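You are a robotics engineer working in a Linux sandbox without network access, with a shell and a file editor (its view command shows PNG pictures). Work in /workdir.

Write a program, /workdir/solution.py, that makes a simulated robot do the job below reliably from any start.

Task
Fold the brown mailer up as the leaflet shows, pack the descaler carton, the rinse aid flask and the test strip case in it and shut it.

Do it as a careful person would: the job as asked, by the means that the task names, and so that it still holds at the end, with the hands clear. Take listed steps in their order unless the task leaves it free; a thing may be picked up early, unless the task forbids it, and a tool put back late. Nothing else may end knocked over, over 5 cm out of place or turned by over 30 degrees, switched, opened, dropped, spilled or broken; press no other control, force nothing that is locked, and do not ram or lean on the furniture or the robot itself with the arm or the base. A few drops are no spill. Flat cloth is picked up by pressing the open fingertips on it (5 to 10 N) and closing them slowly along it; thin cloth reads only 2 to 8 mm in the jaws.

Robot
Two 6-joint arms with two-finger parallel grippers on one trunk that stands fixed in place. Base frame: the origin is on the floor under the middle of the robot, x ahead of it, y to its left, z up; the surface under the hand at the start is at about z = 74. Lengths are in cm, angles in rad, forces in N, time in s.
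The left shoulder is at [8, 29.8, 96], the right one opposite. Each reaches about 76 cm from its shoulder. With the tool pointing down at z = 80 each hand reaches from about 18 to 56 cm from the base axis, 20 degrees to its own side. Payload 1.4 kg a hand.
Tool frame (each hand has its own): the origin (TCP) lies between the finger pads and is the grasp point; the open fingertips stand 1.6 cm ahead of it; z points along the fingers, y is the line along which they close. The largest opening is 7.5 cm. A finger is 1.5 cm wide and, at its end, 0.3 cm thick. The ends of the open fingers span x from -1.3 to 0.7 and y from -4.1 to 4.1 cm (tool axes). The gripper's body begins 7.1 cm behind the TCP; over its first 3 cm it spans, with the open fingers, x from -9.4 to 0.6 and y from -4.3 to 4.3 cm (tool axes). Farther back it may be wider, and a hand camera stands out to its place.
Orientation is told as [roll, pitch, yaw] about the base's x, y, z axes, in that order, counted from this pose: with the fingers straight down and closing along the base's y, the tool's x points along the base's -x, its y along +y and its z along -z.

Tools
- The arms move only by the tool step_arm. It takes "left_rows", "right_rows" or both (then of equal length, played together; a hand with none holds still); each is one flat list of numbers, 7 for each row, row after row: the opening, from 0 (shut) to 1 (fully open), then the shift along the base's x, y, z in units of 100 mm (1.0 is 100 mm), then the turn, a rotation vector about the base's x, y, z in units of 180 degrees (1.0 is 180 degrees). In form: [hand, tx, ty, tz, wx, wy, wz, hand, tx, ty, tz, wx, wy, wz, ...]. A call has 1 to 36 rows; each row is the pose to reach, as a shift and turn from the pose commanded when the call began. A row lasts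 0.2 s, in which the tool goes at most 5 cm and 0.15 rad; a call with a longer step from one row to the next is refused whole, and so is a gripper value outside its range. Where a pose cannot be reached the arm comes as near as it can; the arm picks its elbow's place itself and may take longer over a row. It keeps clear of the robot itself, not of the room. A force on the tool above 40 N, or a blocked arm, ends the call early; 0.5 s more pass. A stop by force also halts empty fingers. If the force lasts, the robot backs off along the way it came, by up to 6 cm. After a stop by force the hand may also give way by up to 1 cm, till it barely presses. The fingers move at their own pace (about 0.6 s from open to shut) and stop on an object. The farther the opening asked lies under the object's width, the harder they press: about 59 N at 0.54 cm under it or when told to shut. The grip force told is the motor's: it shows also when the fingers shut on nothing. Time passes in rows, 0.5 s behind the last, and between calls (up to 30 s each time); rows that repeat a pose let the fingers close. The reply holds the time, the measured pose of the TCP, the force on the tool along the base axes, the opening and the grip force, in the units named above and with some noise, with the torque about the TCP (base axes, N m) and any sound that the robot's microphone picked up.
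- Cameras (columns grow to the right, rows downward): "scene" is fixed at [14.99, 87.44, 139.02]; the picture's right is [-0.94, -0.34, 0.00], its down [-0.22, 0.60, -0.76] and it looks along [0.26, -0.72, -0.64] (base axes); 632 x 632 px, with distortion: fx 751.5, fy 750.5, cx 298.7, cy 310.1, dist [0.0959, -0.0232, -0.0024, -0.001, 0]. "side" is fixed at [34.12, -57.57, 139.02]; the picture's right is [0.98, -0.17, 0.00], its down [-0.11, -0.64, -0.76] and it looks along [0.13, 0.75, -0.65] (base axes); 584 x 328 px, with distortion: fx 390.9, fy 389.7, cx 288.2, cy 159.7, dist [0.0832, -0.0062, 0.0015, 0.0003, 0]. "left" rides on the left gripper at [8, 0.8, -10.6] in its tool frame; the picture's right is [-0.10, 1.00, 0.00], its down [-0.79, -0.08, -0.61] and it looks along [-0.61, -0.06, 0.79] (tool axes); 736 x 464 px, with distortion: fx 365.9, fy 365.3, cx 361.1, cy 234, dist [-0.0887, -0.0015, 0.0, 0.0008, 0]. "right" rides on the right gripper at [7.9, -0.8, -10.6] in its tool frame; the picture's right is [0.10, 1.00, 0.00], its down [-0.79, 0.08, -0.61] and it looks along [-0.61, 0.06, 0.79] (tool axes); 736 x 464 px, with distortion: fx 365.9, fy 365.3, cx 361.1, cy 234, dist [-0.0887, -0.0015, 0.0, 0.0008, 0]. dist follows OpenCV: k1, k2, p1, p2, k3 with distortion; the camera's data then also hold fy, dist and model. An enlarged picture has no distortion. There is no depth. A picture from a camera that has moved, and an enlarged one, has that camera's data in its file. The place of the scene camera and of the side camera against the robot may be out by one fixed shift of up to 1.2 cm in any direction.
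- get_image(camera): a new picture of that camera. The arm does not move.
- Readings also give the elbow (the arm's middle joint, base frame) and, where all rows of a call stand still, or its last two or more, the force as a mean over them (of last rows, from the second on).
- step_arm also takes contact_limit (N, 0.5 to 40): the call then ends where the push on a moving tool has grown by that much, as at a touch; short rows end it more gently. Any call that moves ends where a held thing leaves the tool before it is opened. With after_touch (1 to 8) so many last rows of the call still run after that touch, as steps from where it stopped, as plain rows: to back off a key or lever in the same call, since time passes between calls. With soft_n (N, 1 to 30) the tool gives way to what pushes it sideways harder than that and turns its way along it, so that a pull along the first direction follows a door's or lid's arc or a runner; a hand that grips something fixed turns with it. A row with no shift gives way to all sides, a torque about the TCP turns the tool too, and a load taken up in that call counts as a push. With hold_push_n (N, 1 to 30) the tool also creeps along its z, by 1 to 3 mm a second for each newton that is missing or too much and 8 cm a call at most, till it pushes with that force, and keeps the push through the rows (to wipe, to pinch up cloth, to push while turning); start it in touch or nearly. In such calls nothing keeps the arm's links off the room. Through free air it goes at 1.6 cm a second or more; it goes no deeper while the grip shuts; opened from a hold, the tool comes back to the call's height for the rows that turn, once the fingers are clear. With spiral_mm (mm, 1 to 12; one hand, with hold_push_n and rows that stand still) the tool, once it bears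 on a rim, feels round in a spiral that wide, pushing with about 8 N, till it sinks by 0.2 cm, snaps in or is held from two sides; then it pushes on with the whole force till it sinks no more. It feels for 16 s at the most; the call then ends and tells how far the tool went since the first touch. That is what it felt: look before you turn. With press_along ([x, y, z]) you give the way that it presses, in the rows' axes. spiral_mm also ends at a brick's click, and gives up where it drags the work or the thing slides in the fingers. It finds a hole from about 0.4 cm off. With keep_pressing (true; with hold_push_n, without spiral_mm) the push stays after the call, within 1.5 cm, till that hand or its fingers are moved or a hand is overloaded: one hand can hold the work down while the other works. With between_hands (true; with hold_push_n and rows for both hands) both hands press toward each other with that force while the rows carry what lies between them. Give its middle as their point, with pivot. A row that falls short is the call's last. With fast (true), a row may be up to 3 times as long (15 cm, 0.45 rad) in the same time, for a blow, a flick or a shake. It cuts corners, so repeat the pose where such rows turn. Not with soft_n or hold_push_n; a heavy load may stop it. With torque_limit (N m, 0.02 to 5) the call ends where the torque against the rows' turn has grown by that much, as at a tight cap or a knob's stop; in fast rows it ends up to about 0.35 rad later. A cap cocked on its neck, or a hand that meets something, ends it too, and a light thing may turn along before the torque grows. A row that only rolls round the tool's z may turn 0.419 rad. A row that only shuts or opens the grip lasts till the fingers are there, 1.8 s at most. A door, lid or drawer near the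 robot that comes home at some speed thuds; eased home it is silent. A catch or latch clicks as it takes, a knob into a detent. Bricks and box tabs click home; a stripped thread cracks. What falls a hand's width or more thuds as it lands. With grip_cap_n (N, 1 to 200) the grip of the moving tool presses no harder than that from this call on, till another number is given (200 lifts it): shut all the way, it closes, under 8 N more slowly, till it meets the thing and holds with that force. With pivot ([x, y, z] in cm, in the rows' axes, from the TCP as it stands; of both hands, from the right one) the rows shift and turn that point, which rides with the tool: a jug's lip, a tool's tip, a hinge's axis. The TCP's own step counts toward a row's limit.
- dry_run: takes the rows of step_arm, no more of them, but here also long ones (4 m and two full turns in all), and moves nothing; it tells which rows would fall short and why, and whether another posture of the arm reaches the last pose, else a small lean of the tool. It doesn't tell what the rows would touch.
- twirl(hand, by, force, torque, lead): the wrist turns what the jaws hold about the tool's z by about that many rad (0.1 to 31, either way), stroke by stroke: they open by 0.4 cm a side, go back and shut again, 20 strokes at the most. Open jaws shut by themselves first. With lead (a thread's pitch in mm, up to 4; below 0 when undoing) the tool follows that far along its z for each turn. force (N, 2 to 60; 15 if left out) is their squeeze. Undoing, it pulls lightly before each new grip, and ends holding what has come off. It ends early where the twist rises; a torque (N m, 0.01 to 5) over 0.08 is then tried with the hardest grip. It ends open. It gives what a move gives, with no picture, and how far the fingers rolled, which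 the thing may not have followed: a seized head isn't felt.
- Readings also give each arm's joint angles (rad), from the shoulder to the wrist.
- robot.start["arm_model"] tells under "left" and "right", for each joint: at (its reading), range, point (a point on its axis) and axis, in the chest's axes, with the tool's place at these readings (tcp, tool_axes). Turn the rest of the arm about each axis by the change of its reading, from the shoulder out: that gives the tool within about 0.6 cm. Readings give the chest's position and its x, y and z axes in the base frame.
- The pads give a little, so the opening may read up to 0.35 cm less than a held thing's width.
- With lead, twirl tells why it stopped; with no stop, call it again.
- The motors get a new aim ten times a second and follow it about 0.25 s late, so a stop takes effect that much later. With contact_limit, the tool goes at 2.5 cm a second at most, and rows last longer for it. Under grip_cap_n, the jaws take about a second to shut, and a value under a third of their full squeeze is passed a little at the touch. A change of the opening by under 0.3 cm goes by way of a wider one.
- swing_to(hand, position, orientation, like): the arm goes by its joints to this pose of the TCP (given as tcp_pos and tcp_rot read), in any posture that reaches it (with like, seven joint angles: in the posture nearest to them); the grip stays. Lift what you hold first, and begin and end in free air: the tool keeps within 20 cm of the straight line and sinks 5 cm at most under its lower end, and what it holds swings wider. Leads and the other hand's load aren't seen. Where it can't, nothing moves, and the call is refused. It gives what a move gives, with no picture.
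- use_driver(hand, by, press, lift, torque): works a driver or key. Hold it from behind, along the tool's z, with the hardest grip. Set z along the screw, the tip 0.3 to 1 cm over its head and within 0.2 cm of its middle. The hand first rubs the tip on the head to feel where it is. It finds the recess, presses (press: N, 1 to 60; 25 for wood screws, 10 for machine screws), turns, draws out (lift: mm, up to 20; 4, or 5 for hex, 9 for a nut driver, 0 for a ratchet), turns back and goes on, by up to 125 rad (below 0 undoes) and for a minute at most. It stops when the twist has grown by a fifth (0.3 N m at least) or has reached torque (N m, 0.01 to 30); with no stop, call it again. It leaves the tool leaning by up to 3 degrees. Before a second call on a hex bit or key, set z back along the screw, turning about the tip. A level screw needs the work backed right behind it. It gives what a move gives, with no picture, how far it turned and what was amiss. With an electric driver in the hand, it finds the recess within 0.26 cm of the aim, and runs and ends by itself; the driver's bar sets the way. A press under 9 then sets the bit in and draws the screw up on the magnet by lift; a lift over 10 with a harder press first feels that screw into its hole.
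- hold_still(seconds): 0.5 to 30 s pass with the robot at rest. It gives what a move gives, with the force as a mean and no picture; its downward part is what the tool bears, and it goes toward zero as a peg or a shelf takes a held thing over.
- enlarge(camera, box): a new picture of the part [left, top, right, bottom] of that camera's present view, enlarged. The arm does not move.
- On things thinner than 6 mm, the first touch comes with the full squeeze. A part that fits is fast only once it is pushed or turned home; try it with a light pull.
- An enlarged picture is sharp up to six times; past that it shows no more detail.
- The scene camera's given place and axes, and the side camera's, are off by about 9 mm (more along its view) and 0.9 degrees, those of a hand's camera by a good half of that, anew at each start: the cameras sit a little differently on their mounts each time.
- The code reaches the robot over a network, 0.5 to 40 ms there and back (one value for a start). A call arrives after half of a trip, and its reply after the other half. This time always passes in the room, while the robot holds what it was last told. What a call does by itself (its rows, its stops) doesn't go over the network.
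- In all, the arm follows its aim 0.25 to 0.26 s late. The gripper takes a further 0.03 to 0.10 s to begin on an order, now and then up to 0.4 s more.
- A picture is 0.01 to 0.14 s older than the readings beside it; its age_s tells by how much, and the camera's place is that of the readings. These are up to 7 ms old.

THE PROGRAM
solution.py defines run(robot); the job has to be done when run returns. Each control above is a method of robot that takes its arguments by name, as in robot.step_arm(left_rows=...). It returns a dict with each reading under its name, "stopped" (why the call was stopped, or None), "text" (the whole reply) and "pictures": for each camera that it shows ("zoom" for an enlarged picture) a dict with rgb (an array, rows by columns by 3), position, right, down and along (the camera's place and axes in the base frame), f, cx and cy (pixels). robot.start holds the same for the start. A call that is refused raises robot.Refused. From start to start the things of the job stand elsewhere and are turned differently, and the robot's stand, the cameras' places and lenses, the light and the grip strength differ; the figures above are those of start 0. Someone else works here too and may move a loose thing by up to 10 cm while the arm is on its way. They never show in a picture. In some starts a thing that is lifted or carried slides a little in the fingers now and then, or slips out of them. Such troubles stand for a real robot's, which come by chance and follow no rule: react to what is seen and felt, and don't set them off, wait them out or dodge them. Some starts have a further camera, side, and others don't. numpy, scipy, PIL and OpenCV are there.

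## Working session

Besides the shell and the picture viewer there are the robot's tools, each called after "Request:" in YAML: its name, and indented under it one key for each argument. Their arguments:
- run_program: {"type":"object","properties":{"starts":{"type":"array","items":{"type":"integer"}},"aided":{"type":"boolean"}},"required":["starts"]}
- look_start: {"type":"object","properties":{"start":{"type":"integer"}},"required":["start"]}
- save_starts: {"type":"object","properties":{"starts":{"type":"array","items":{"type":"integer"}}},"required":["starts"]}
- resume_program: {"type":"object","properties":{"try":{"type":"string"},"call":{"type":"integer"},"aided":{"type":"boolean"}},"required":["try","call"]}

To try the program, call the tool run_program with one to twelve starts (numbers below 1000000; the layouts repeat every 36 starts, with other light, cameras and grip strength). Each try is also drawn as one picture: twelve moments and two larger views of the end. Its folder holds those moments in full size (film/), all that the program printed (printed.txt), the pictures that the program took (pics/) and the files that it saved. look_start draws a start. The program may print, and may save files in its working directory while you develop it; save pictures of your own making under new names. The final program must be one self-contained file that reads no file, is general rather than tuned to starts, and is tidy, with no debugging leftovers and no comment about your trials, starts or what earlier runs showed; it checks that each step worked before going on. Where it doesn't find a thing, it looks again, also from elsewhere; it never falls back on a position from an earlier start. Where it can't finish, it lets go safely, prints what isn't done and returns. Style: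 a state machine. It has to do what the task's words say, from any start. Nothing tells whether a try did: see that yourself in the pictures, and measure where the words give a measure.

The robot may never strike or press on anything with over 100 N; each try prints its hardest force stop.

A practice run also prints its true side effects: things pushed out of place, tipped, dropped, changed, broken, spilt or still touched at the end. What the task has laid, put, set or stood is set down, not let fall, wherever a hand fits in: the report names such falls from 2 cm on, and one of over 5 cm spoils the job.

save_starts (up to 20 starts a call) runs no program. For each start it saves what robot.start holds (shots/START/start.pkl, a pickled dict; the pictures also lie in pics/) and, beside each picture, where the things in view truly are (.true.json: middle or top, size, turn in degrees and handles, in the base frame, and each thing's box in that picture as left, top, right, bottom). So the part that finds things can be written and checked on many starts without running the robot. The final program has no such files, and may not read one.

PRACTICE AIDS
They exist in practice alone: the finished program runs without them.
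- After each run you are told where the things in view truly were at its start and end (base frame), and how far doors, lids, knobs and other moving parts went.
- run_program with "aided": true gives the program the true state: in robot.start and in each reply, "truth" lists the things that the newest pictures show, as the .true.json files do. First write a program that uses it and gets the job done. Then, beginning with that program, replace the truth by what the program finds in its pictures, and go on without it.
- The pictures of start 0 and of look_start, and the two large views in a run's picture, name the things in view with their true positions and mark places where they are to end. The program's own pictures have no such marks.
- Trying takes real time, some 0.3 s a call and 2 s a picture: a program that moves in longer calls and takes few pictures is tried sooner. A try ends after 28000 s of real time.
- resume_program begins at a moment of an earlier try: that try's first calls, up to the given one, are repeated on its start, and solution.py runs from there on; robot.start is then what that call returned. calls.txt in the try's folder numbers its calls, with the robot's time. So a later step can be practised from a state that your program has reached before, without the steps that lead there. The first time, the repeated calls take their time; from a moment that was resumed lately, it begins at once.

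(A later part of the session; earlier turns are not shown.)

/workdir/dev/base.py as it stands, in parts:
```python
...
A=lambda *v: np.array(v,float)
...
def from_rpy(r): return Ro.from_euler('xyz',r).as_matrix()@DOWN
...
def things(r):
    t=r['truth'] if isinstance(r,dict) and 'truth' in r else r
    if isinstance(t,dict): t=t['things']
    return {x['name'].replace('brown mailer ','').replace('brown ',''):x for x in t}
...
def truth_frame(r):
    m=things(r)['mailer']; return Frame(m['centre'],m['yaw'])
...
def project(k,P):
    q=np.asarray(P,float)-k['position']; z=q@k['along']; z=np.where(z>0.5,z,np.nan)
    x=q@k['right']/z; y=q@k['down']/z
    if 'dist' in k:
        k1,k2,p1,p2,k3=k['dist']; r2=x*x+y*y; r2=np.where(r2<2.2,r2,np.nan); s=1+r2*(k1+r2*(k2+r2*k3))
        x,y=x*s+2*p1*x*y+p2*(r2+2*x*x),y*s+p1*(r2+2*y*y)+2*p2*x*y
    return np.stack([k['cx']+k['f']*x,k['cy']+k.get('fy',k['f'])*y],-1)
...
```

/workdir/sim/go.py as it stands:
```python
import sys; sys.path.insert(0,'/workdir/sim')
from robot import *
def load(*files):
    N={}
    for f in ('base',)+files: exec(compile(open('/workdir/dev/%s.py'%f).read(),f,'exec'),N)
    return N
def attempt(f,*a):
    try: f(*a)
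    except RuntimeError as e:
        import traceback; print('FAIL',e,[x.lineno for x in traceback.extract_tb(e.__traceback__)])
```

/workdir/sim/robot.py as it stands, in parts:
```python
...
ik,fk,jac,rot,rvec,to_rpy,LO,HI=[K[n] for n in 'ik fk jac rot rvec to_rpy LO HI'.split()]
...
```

View /workdir/view/a.png

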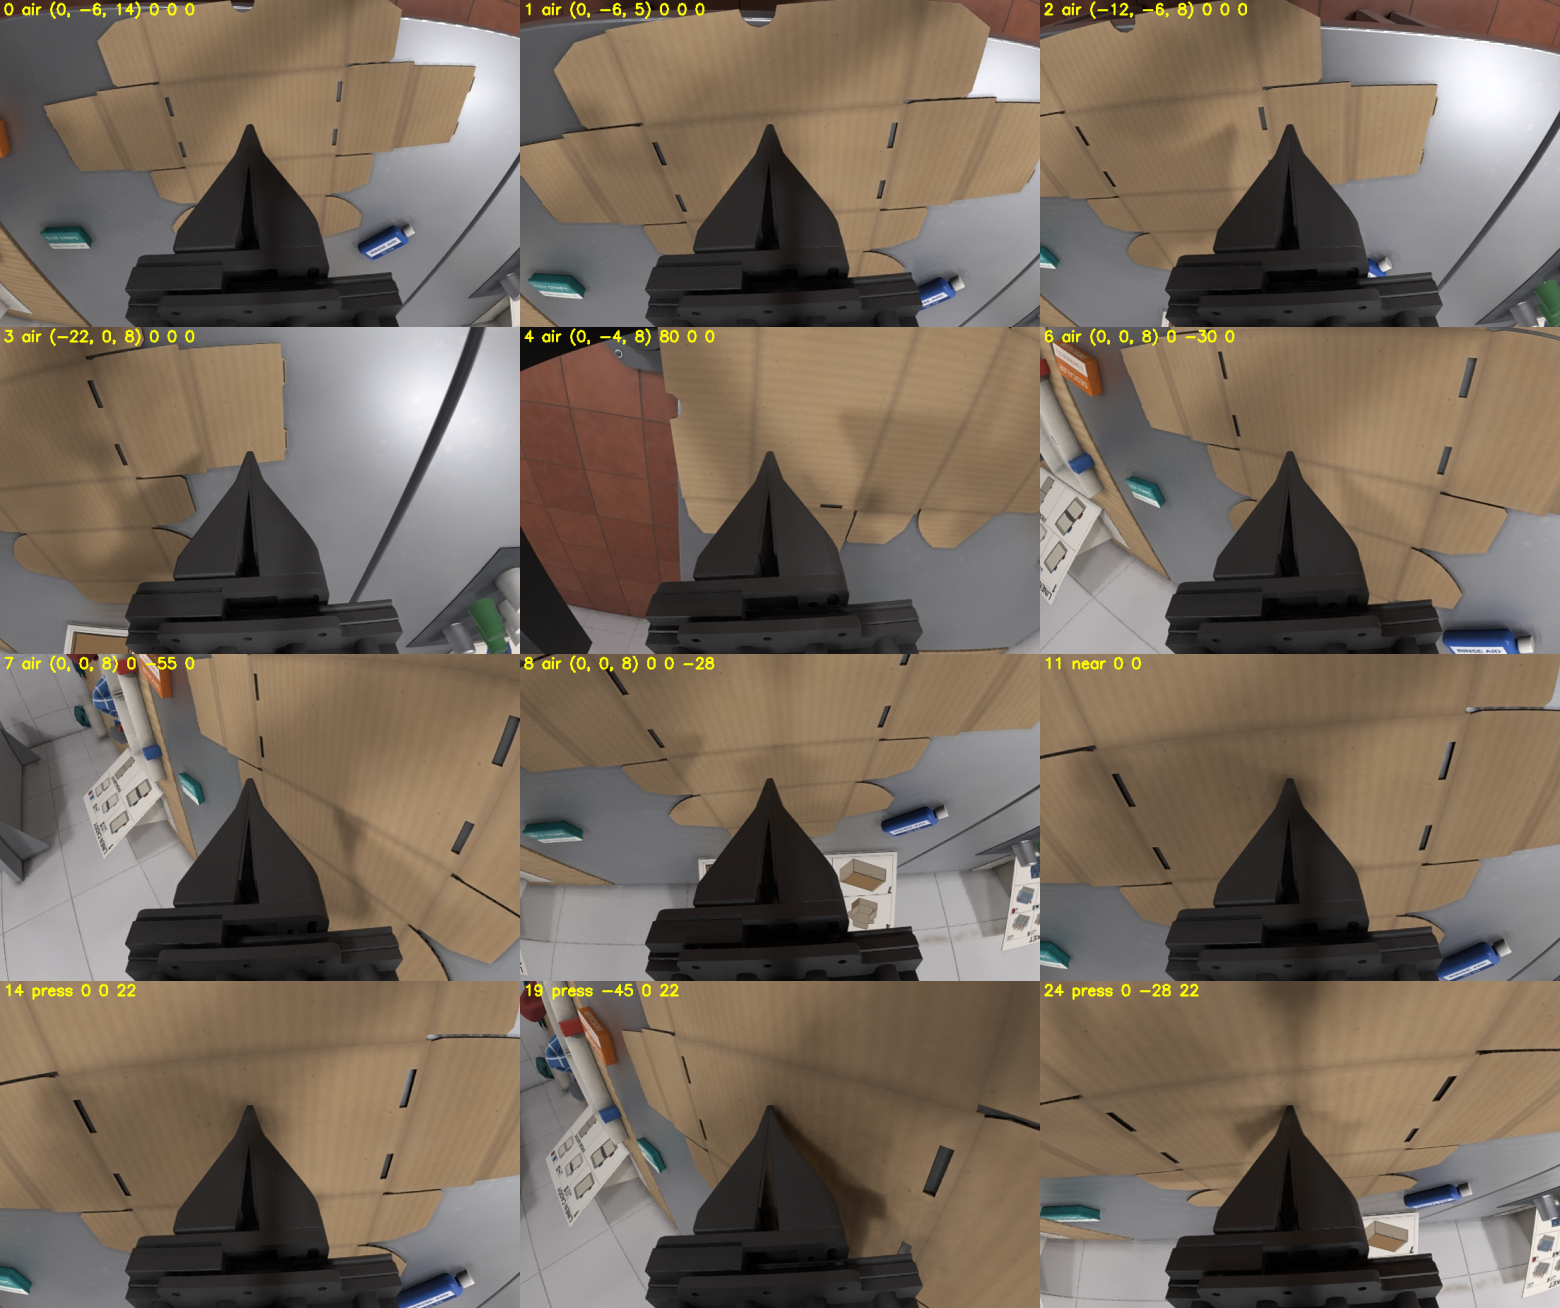

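```bash
cd /workdir; cat > dev/v1.py <<'E'
HALF=0.15
def mirrored(p,sx=1,sy=1):
    q=[(sx*x,sy*y) for x,y in p]; return q if sx*sy>0 else q[::-1]
def both(p): return p+mirrored(p,-1)
EAR=[(9.49,5.68),(13.95,5.68),(14.35,6.08),(14.35,10.55),(11.85,11.98),(9.49,12.15)]
WING=[(8.72,12.57),(9.9,12.7),(11.0,13.1),(12.9,14.6),(14.7,16.85),(14.7,19.55),(13.2,20.5),(8.72,22.1)]
PANELS={'base':(None,(0,0),(0,0),both([(9.82,-5.39),(9.82,5.39)])),
 'front wall':('base',(0,-5.39),(-1,0),both([(9.49,-12.3),(9.49,-5.39)])),
 'back wall':('base',(0,5.39),(1,0),both([(9.49,5.39),(9.49,12.3)])),
 'lid':('back wall',(0,12.3),(1,0),both([(8.72,12.3),(8.72,22.76)])),
 'tuck flap':('lid',(0,22.76),(1,0),both([(8.35,22.76),(8.35,26.6),(7.6,28.3),(5.9,29.0)]))}
for nm,k in (('right',1),('left',-1)):
    PANELS[nm+' front ear']=('front wall',(k*9.49,0),(0,-k),mirrored(EAR,k,-1))
    PANELS[nm+' back ear']=('back wall',(k*9.49,0),(0,-k),mirrored(EAR,k))
    PANELS[nm+' lid wing']=('lid',(k*8.72,0),(0,-k),mirrored(WING,k))
    PANELS[nm+' outer wall']=('base',(k*9.82,0),(0,-k),mirrored([(9.82,-5.5),(16.73,-5.5),(16.73,5.5),(9.82,5.5)],k))
    PANELS[nm+' wall top']=(nm+' outer wall',(k*16.73,0),(0,-k),mirrored([(16.73,-5.13),(17.41,-5.13),(17.41,5.13),(16.73,5.13)],k))
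    PANELS[nm+' inner wall']=(nm+' wall top',(k*17.41,0),(0,-k),mirrored([(17.41,-5.13),(24.3,-4.82),(24.3,4.82),(17.41,5.13)],k))
NAMES=list(PANELS)
def edge_points(gap=0.45):
    out=[]
    def add(i,poly,skip):
        for a,b in zip(poly,poly[1:]+poly[:1]):
            a,b=A(*a),A(*b); L=np.linalg.norm(b-a); t=(b-a)/L; n=max(1,int(L/gap))
            for u in (np.arange(n)+0.5)/n:
                p=a+(b-a)*u
                if not skip(p,A(t[1],-t[0])): out.append((i,*p,t[1],-t[0]))
    polys=[np.array(v[3],np.float32) for v in PANELS.values()]
    for i,(n,v) in enumerate(PANELS.items()):
        kin=[j for j,m in enumerate(NAMES) if m==v[0] or PANELS[m][0]==n]
        add(i,v[3],lambda p,o:any(cv2.pointPolygonTest(polys[j],tuple(p+0.05*o),False)>0 for j in kin) or (n=='front wall' and abs(p[0])<1.2) or ('inner' in n and abs(o[0])>0.9 and 1.5<abs(p[1])<4.1))
    for sx in (1,-1):
        for sy in (1,-1): add(0,mirrored([(9.1,1.7),(9.1,3.95),(9.55,3.95),(9.55,1.7)],sx,sy),lambda p,o:False)
    out=np.array(out); return out[:,0].astype(int),out[:,1:3],out[:,3:5]
E_PANEL,E_AT,E_OUT=edge_points()
def panel_frames(angle):
    R=np.empty((len(NAMES),3,3)); t=np.empty((len(NAMES),3)); R[0]=np.eye(3); t[0]=(0,0,HALF)
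    for i,n in enumerate(NAMES[1:],1):
        par,pv,ax,_=PANELS[n]; j=NAMES.index(par); pv=A(*pv,0); Q=cv2.Rodrigues(A(*ax,0)*angle[i]*D)[0]
        R[i]=R[j]@Q; t[i]=t[j]+R[j]@(pv-Q@pv)
    return R,t
def features(rgb):
    c=np.log(cv2.GaussianBlur(rgb.astype(np.float32),(0,0),0.7)+12)
    return np.dstack([c.mean(2),c[...,0]-c[...,2],c[...,0]-c[...,1]])
def remap(F,uv):
    uv=np.nan_to_num(uv,nan=-99).astype(np.float32); return cv2.remap(F,uv[...,0],uv[...,1],cv2.INTER_LINEAR)
def moved(k,x,about):
    Q=rot(x[3:6]*D); return dict(k,position=about+Q@(k['position']-about)+x[:3],right=Q@k['right'],down=Q@k['down'],along=Q@k['along'])
def in_frame(k,F):
    return dict(k,position=F.R.T@(k['position']-F.c),**{a:F.R.T@k[a] for a in ('right','down','along')})
def rim(k,angle):
    R,t=panel_frames(angle); Re=R[E_PANEL]; P=np.einsum('nij,nj->ni',Re[:,:,:2],E_AT)+t[E_PANEL]
    P=P+Re[:,:,2]*HALF*np.sign(np.einsum('ni,ni->n',k['position']-P,Re[:,:,2]))[:,None]
    O=np.einsum('nij,nj->ni',Re[:,:,:2],E_OUT); T=np.cross(O,Re[:,:,2])
    uv=project(k,P); d=project(k,P+0.05*T)-uv; n=np.c_[d[:,1],-d[:,0]]/np.linalg.norm(d,axis=1)[:,None]
    n*=np.sign(((project(k,P+0.05*O)-uv)*n).sum(1))[:,None]
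    return P,uv,n
def search(Fe,uv,n,w):
    s=np.arange(-w-3,w+4); pr=remap(Fe,uv[:,None]+n[:,None]*s[None,:,None])
    inside=pr[:,:-6]; g=pr[:,4:-2]-pr[:,2:-4]
    card=(inside[...,1]>0.2)&(inside[...,1]<0.75)&(inside[...,2]<0.33)&(pr[:,6:,0]>0)
    e=np.hypot(np.minimum(g[...,0],0),2.0*np.minimum(g[...,1],0)+0*g[...,2])+2*np.maximum(g[...,2],0)
    return s[3:-3],e*card
def fit_camera(k,angle,log=False):
    Fe=features(k['rgb']); about=k['position']+15*k['along']; x=np.zeros(6)
    P,uv,n=rim(k,angle); ok=np.isfinite(n[:,0]); s,e=search(Fe,uv[ok],n[ok],60); e=cv2.GaussianBlur(cv2.dilate(np.minimum(e,0.3),np.ones((1,5))),(0,0),2.0,sigmaY=0.01)
    c=uv[ok]-(k['cx'],k['cy']); J=np.array([((project(moved(k,d,about),P[ok])-uv[ok])*n[ok]).sum(1) for d in np.r_[[np.r_[k['right'],0,0,0]],[np.r_[k['down'],0,0,0]],[np.r_[0,0,0,0,0,1.]],[np.r_[k['along'],0,0,0]]]*0.1]).T*10
    J=np.nan_to_num(J); g=np.stack(np.meshgrid(np.arange(-2,2.1,.2),np.arange(-2,2.1,.2),np.arange(-6,6.1,1),[-.6,0,.6]),-1).reshape(-1,4)
    idx=np.clip(np.rint(g@J.T).astype(int)+60,0,120); b=g[e[np.arange(len(e)),idx].sum(1).argmax()]
    x[:3]=b[0]*k['right']+b[1]*k['down']+b[3]*k['along']; x[5]=b[2]
    for w in (14,10,7,5,4,3,3):
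        kk=moved(k,x,about); P,uv,n=rim(kk,angle); ok=np.isfinite(n[:,0]); P,uv,n=P[ok],uv[ok],n[ok]
        s,e=search(Fe,uv,n,w); i=np.clip((np.minimum(e,0.35)*np.exp(-(s/w)**2)+0.05*e).argmax(1),1,2*w-1); r=np.arange(len(e)); a,b,c=e[r,i-1],e[r,i],e[r,i+1]
        d=s[i]+np.clip(0.5*(a-c)/np.minimum(a-2*b+c,-1e-6),-1,1); ok=b>0.12; P,uv,n,d=P[ok],uv[ok],n[ok],d[ok]
        J=np.array([((project(moved(k,x+0.02*u,about),P)-uv)*n).sum(1)/0.02 for u in np.eye(6)]).T; J=np.nan_to_num(J); dx=np.zeros(6); L=np.diag(1/A(1,1,1,3,3,3)**2)
        for it in range(5):
            W=1/(1+((d-J@dx)/(w/(2+it/2)))**2)**2; dx=np.linalg.solve(J.T@(J*W[:,None])+L,J.T@(W*d)-L@x)
        x=x+dx
    res=d-J@dx; return moved(k,x,about),x,(abs(res)<1.5).sum(),len(res),np.median(abs(res))
E
cat > /tmp/t.py <<'E'
from go import *
N=load('p1','v1'); globals().update(N)
import time
for name in ('c20','c21'):
    data=pickle.load(open('data/%s.pkl'%name,'rb')); tops=[]; res=[]
    X,Y=np.meshgrid(np.arange(-26,26,0.025),np.arange(31,-14,-0.025)); Pg=np.dstack([X,Y,X*0+0.3])
    for i,d in enumerate(data):
        T=things(d['r']); ax=[np.arctan2(*t['axis'][1::-1]) for n,t in T.items() if 'axis' in t]; F=truth_frame(d['r'])
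        k=dict(d['k'],rgb=cv2.imdecode(d['k']['rgb'],1)); k=in_frame(k,F); t=time.time()
        kk,x,ni,n,med=fit_camera(k,np.zeros(17)); h=d['h']; p=A(*d['r'][h+'_tcp_pos']); R=from_rpy(d['r'][h+'_tcp_rot']); tip=F.R.T@(p+1.6*R[:,2]-F.c)
        Q=rot(x[3:]*D); ab=k['position']+15*k['along']; e=ab+Q@(tip-ab)+x[:3]-tip
        print(i,h[0],d['tag'][:26].ljust(26),'tip',tip.round(1),'e',e.round(2),'rot',x[3:].round(1),ni,n,'%.2f'%med)
        res.append(dict(kk={a:b for a,b in kk.items() if a!='rgb'},ni=ni,F=(F.c,F.yaw)))
    pickle.dump(res,open('data/%s_fit.pkl'%name,'wb'))
    break
E
sim/run /tmp/t.py 2>&1 | tail -60
```

```text
0 l air (0, -6, 14) 0 0 0      tip [-0.  -6.5 14.1] e [-0.27  0.81  0.16] rot [0.1 0.8 0.5] 332 388 0.38
1 l air (0, -6, 5) 0 0 0       tip [ 0.2 -6.5  4.7] e [-0.49  0.8   0.22] rot [-0.1  0.7  0.4] 275 329 0.34
2 l air (-12, -6, 8) 0 0 0     tip [-11.9  -5.8   8.3] e [-0.24  0.58  0.32] rot [0.1 0.6 0.3] 231 257 0.36
3 l air (-22, 0, 8) 0 0 0      tip [-21.6  -0.1   8.1] e [-0.44  0.69  0.33] rot [ 0.3 -0.4  0.1] 207 220 0.33
4 l air (0, -4, 8) 80 0 0      tip [ 0.2 -4.1  8. ] e [0.29 0.54 0.09] rot [0.3 0.8 0.2] 142 151 0.16
5 l air (-8, 0, 8) -50 0 0     tip [-8.  -0.   7.7] e [-0.84  0.2   0.33] rot [-0.5  0.5  0.1] 167 190 0.30
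6 l air (0, 0, 8) 0 -30 0      tip [-0.7  0.3  7.6] e [-1.    0.74  0.02] rot [0.1 0.4 0.4] 241 287 0.55
7 l air (0, 0, 8) 0 -55 0      tip [0.  0.2 8.1] e [-0.83  0.52  0.08] rot [-0.9  0.7  0.2] 146 169 0.29
8 l air (0, 0, 8) 0 0 -28      tip [ 0.2 -0.1  8. ] e [-0.42  0.43  0.29] rot [0.1 0.9 0.6] 256 276 0.28
9 l air (-6, 0, 8) 0 -30 -28   tip [-6.  0.  8.] e [-0.88  0.22  0.19] rot [-0.   0.4 -0.3] 263 284 0.31
10 l air (0, -6, 14) 0 0 0      tip [-0.1 -5.9 14. ] e [-0.41  0.93  0.35] rot [-0.2  0.9  0.6] 326 372 0.35
11 l near 0 0                   tip [-0.2 -2.1  0.5] e [-0.57  0.62  0.32] rot [-0.7  0.9  0.3] 197 219 0.74
12 l press 0 0 3                tip [-0.2 -2.   0.4] e [-0.53  0.63  0.42] rot [-0.9  0.7  0.3] 196 221 0.66
13 l press 0 0 12               tip [-0.2 -2.1  0.3] e [-0.51  0.7   0.57] rot [-0.8  0.5  0.4] 193 221 0.66
14 l press 0 0 22               tip [-0.3 -2.2  0.1] e [-0.46  0.76  0.73] rot [-0.7  0.4  0.5] 190 221 0.61
15 l press 0 0 0                tip [-0.1 -2.1  0.5] e [-0.63  0.7   0.36] rot [-0.8  0.8  0.4] 196 221 0.66
16 l near -45 0                 tip [-0.2 -2.2  0.6] e [-0.89  0.56  0.04] rot [-0.1  0.6 -0. ] 159 178 0.29
17 l press -45 0 3              tip [-0.2 -2.2  0.4] e [-0.91  0.56  0.15] rot [-0.3  0.4  0.1] 155 176 0.29
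18 l press -45 0 12             tip [-0.2 -2.4  0.1] e [-0.89  0.79  0.35] rot [-0.1 -0.2  0.2] 152 172 0.28
19 l press -45 0 22             tip [-0.4 -2.7 -0.2] e [-0.7   1.08  0.63] rot [ 0.5 -0.8  0.2] 149 170 0.30
20 l press -45 0 0              tip [ 0.1 -2.   0.5] e [-0.97  0.61  0.05] rot [-0.3  0.5  0.1] 156 174 0.30
21 l near 0 -28                 tip [-0.1 -2.3  0.9] e [-0.83  0.47  0.38] rot [-0.1  0.7  0.2] 259 278 0.35
22 l press 0 -28 3              tip [-0.2 -2.3  0.8] e [-0.74  0.43  0.48] rot [-0.   0.6  0.1] 258 279 0.36
23 l press 0 -28 12             tip [-0.3 -2.4  0.6] e [-0.68  0.54  0.65] rot [0.4 0.5 0.3] 259 278 0.38
24 l press 0 -28 22             tip [-0.6 -2.8  0. ] e [-0.34  0.9   1.2 ] rot [ 1.1 -0.2  0.5] 259 278 0.36
25 l press 0 -28 0              tip [-0.2 -2.2  0.8] e [-0.71  0.32  0.44] rot [-0.1  0.7  0. ] 263 280 0.39
26 r air (0, -6, 14) 0 0 0      tip [ 0.1 -6.4 13.8] e [0.01 0.25 0.1 ] rot [-0.6  0.9 -1.5] 344 398 0.38
27 r air (0, -6, 5) 0 0 0       tip [-0.1 -6.1  4.5] e [-0.17  0.08  0.  ] rot [-0.5  0.7 -1.3] 309 369 0.41
28 r air (12, -6, 8) 0 0 0      tip [12.3 -5.9  7.9] e [-0.14  0.05  0.11] rot [-0.4  1.2 -1.3] 263 288 0.34
29 r air (22, 0, 8) 0 0 0       tip [22.4 -0.   8.2] e [-0.13  0.13 -0.  ] rot [ 0.3  1.6 -1.1] 238 258 0.34
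30 r air (-5, -4, 8) 0 0 0      tip [-4.9 -4.   8.2] e [ 0.02  0.23 -0.33] rot [ 0.2  0.5 -1.4] 267 318 0.35
31 r air (0, -4, 8) -80 0 0     tip [ 0.1 -3.9  7.9] e [ 0.13 -0.38 -0.34] rot [-0.5  0.3 -1.5] 151 159 0.31
32 r air (8, 0, 8) 50 0 0       tip [ 7.9 -0.1  7.9] e [ 0.13  0.18 -0.02] rot [-0.2  0.8 -1.1] 196 218 0.38
33 r air (0, 0, 8) 0 30 0       tip [0.1 0.3 7.9] e [0.35 0.21 0.23] rot [-0.7  1.1 -1.3] 260 298 0.55
34 r air (0, 0, 8) 0 55 0       tip [0.1 0.  7.9] e [0.26 0.09 0.5 ] rot [-1.1  0.9 -0.8] 168 184 0.38
35 r air (0, 0, 8) 0 0 -28      tip [-0.4 -0.1  8.1] e [-0.07 -0.01 -0.05] rot [-0.5  0.8 -1. ] 273 293 0.35
36 r air (6, 0, 8) 0 30 -28     tip [6.1 0.  8.3] e [ 0.15 -0.11  0.23] rot [-0.6  1.3 -0.2] 271 289 0.31
37 r air (0, -6, 14) 0 0 0      tip [-0.1 -6.1 14.1] e [-0.15  0.28  0.18] rot [-0.8  0.7 -1.5] 342 396 0.40
38 r near 0 0                   tip [-0.1 -1.9  0.8] e [-0.1   0.04  0.13] rot [-1.1  0.5 -1.4] 192 233 0.81
39 r press 0 0 3                tip [-0.1 -1.9  0.3] e [-0.11  0.03  0.16] rot [-1.   0.5 -1.4] 188 226 0.77
40 r press 0 0 12               tip [-0.1 -1.9  0.2] e [-0.13  0.06  0.28] rot [-0.9  0.7 -1.5] 195 227 0.70
41 r press 0 0 22               tip [-0.1 -2.   0. ] e [-0.17  0.14  0.44] rot [-0.8  0.8 -1.5] 190 226 0.84
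42 r press 0 0 0                tip [-0.2 -1.9  0.4] e [-0.09  0.03  0.12] rot [-1.   0.5 -1.5] 199 227 0.81
43 r near 45 0                  tip [ 0.  -2.2  0.6] e [0.18 0.02 0.47] rot [-1.1  0.7 -1. ] 172 190 0.31
44 r press 45 0 3               tip [-0.1 -2.1  0.2] e [0.18 0.04 0.57] rot [-1.   0.8 -1. ] 165 186 0.31
45 r press 45 0 12              tip [ 0.  -2.1 -0.1] e [0.05 0.07 0.81] rot [-1.   1.4 -1. ] 168 186 0.26
46 r press 45 0 22              tip [ 0.1 -2.2 -0.3] e [-0.03  0.19  0.99] rot [-0.8  1.8 -1. ] 165 185 0.32
47 r press 45 0 0               tip [-0.2 -2.1  0.2] e [0.28 0.07 0.5 ] rot [-1.   0.8 -1.1] 161 184 0.27
48 r near 0 -28                 tip [ 0.1 -2.   0.9] e [ 0.17  0.2  -0.07] rot [-0.4  0.8 -0.9] 256 275 0.32
49 r press 0 -28 3              tip [ 0.1 -2.1  0.7] e [0.28 0.21 0.09] rot [-0.4  0.8 -0.8] 261 276 0.28
50 r press 0 -28 12             tip [ 0.1 -2.2  0.5] e [0.28 0.36 0.21] rot [-0.1  0.8 -1. ] 261 275 0.28
51 r press 0 -28 22             tip [ 0.4 -2.8 -0.1] e [-0.03  0.96  0.82] rot [ 1.1  1.5 -1.2] 260 274 0.28
52 r press 0 -28 0              tip [ 0.2 -2.   0.7] e [0.19 0.11 0.02] rot [-0.5  0.8 -0.7] 264 276 0.30
```

```bash
cd /workdir; ls; wc -l dev/*.py sim/*.py
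```

```text
data
dev
pics
runs
shots
sim
solution.py
start0
view
  184 dev/base.py
   32 dev/e1.py
   22 dev/e2.py
   27 dev/e3.py
   30 dev/e4.py
   18 dev/e5.py
   19 dev/kin.py
   21 dev/mont.py
   52 dev/p1.py
   12 dev/survey.py
   13 dev/t.py
   79 dev/v1.py
   10 sim/go.py
   72 sim/model.py
  145 sim/robot.py
  736 total
```

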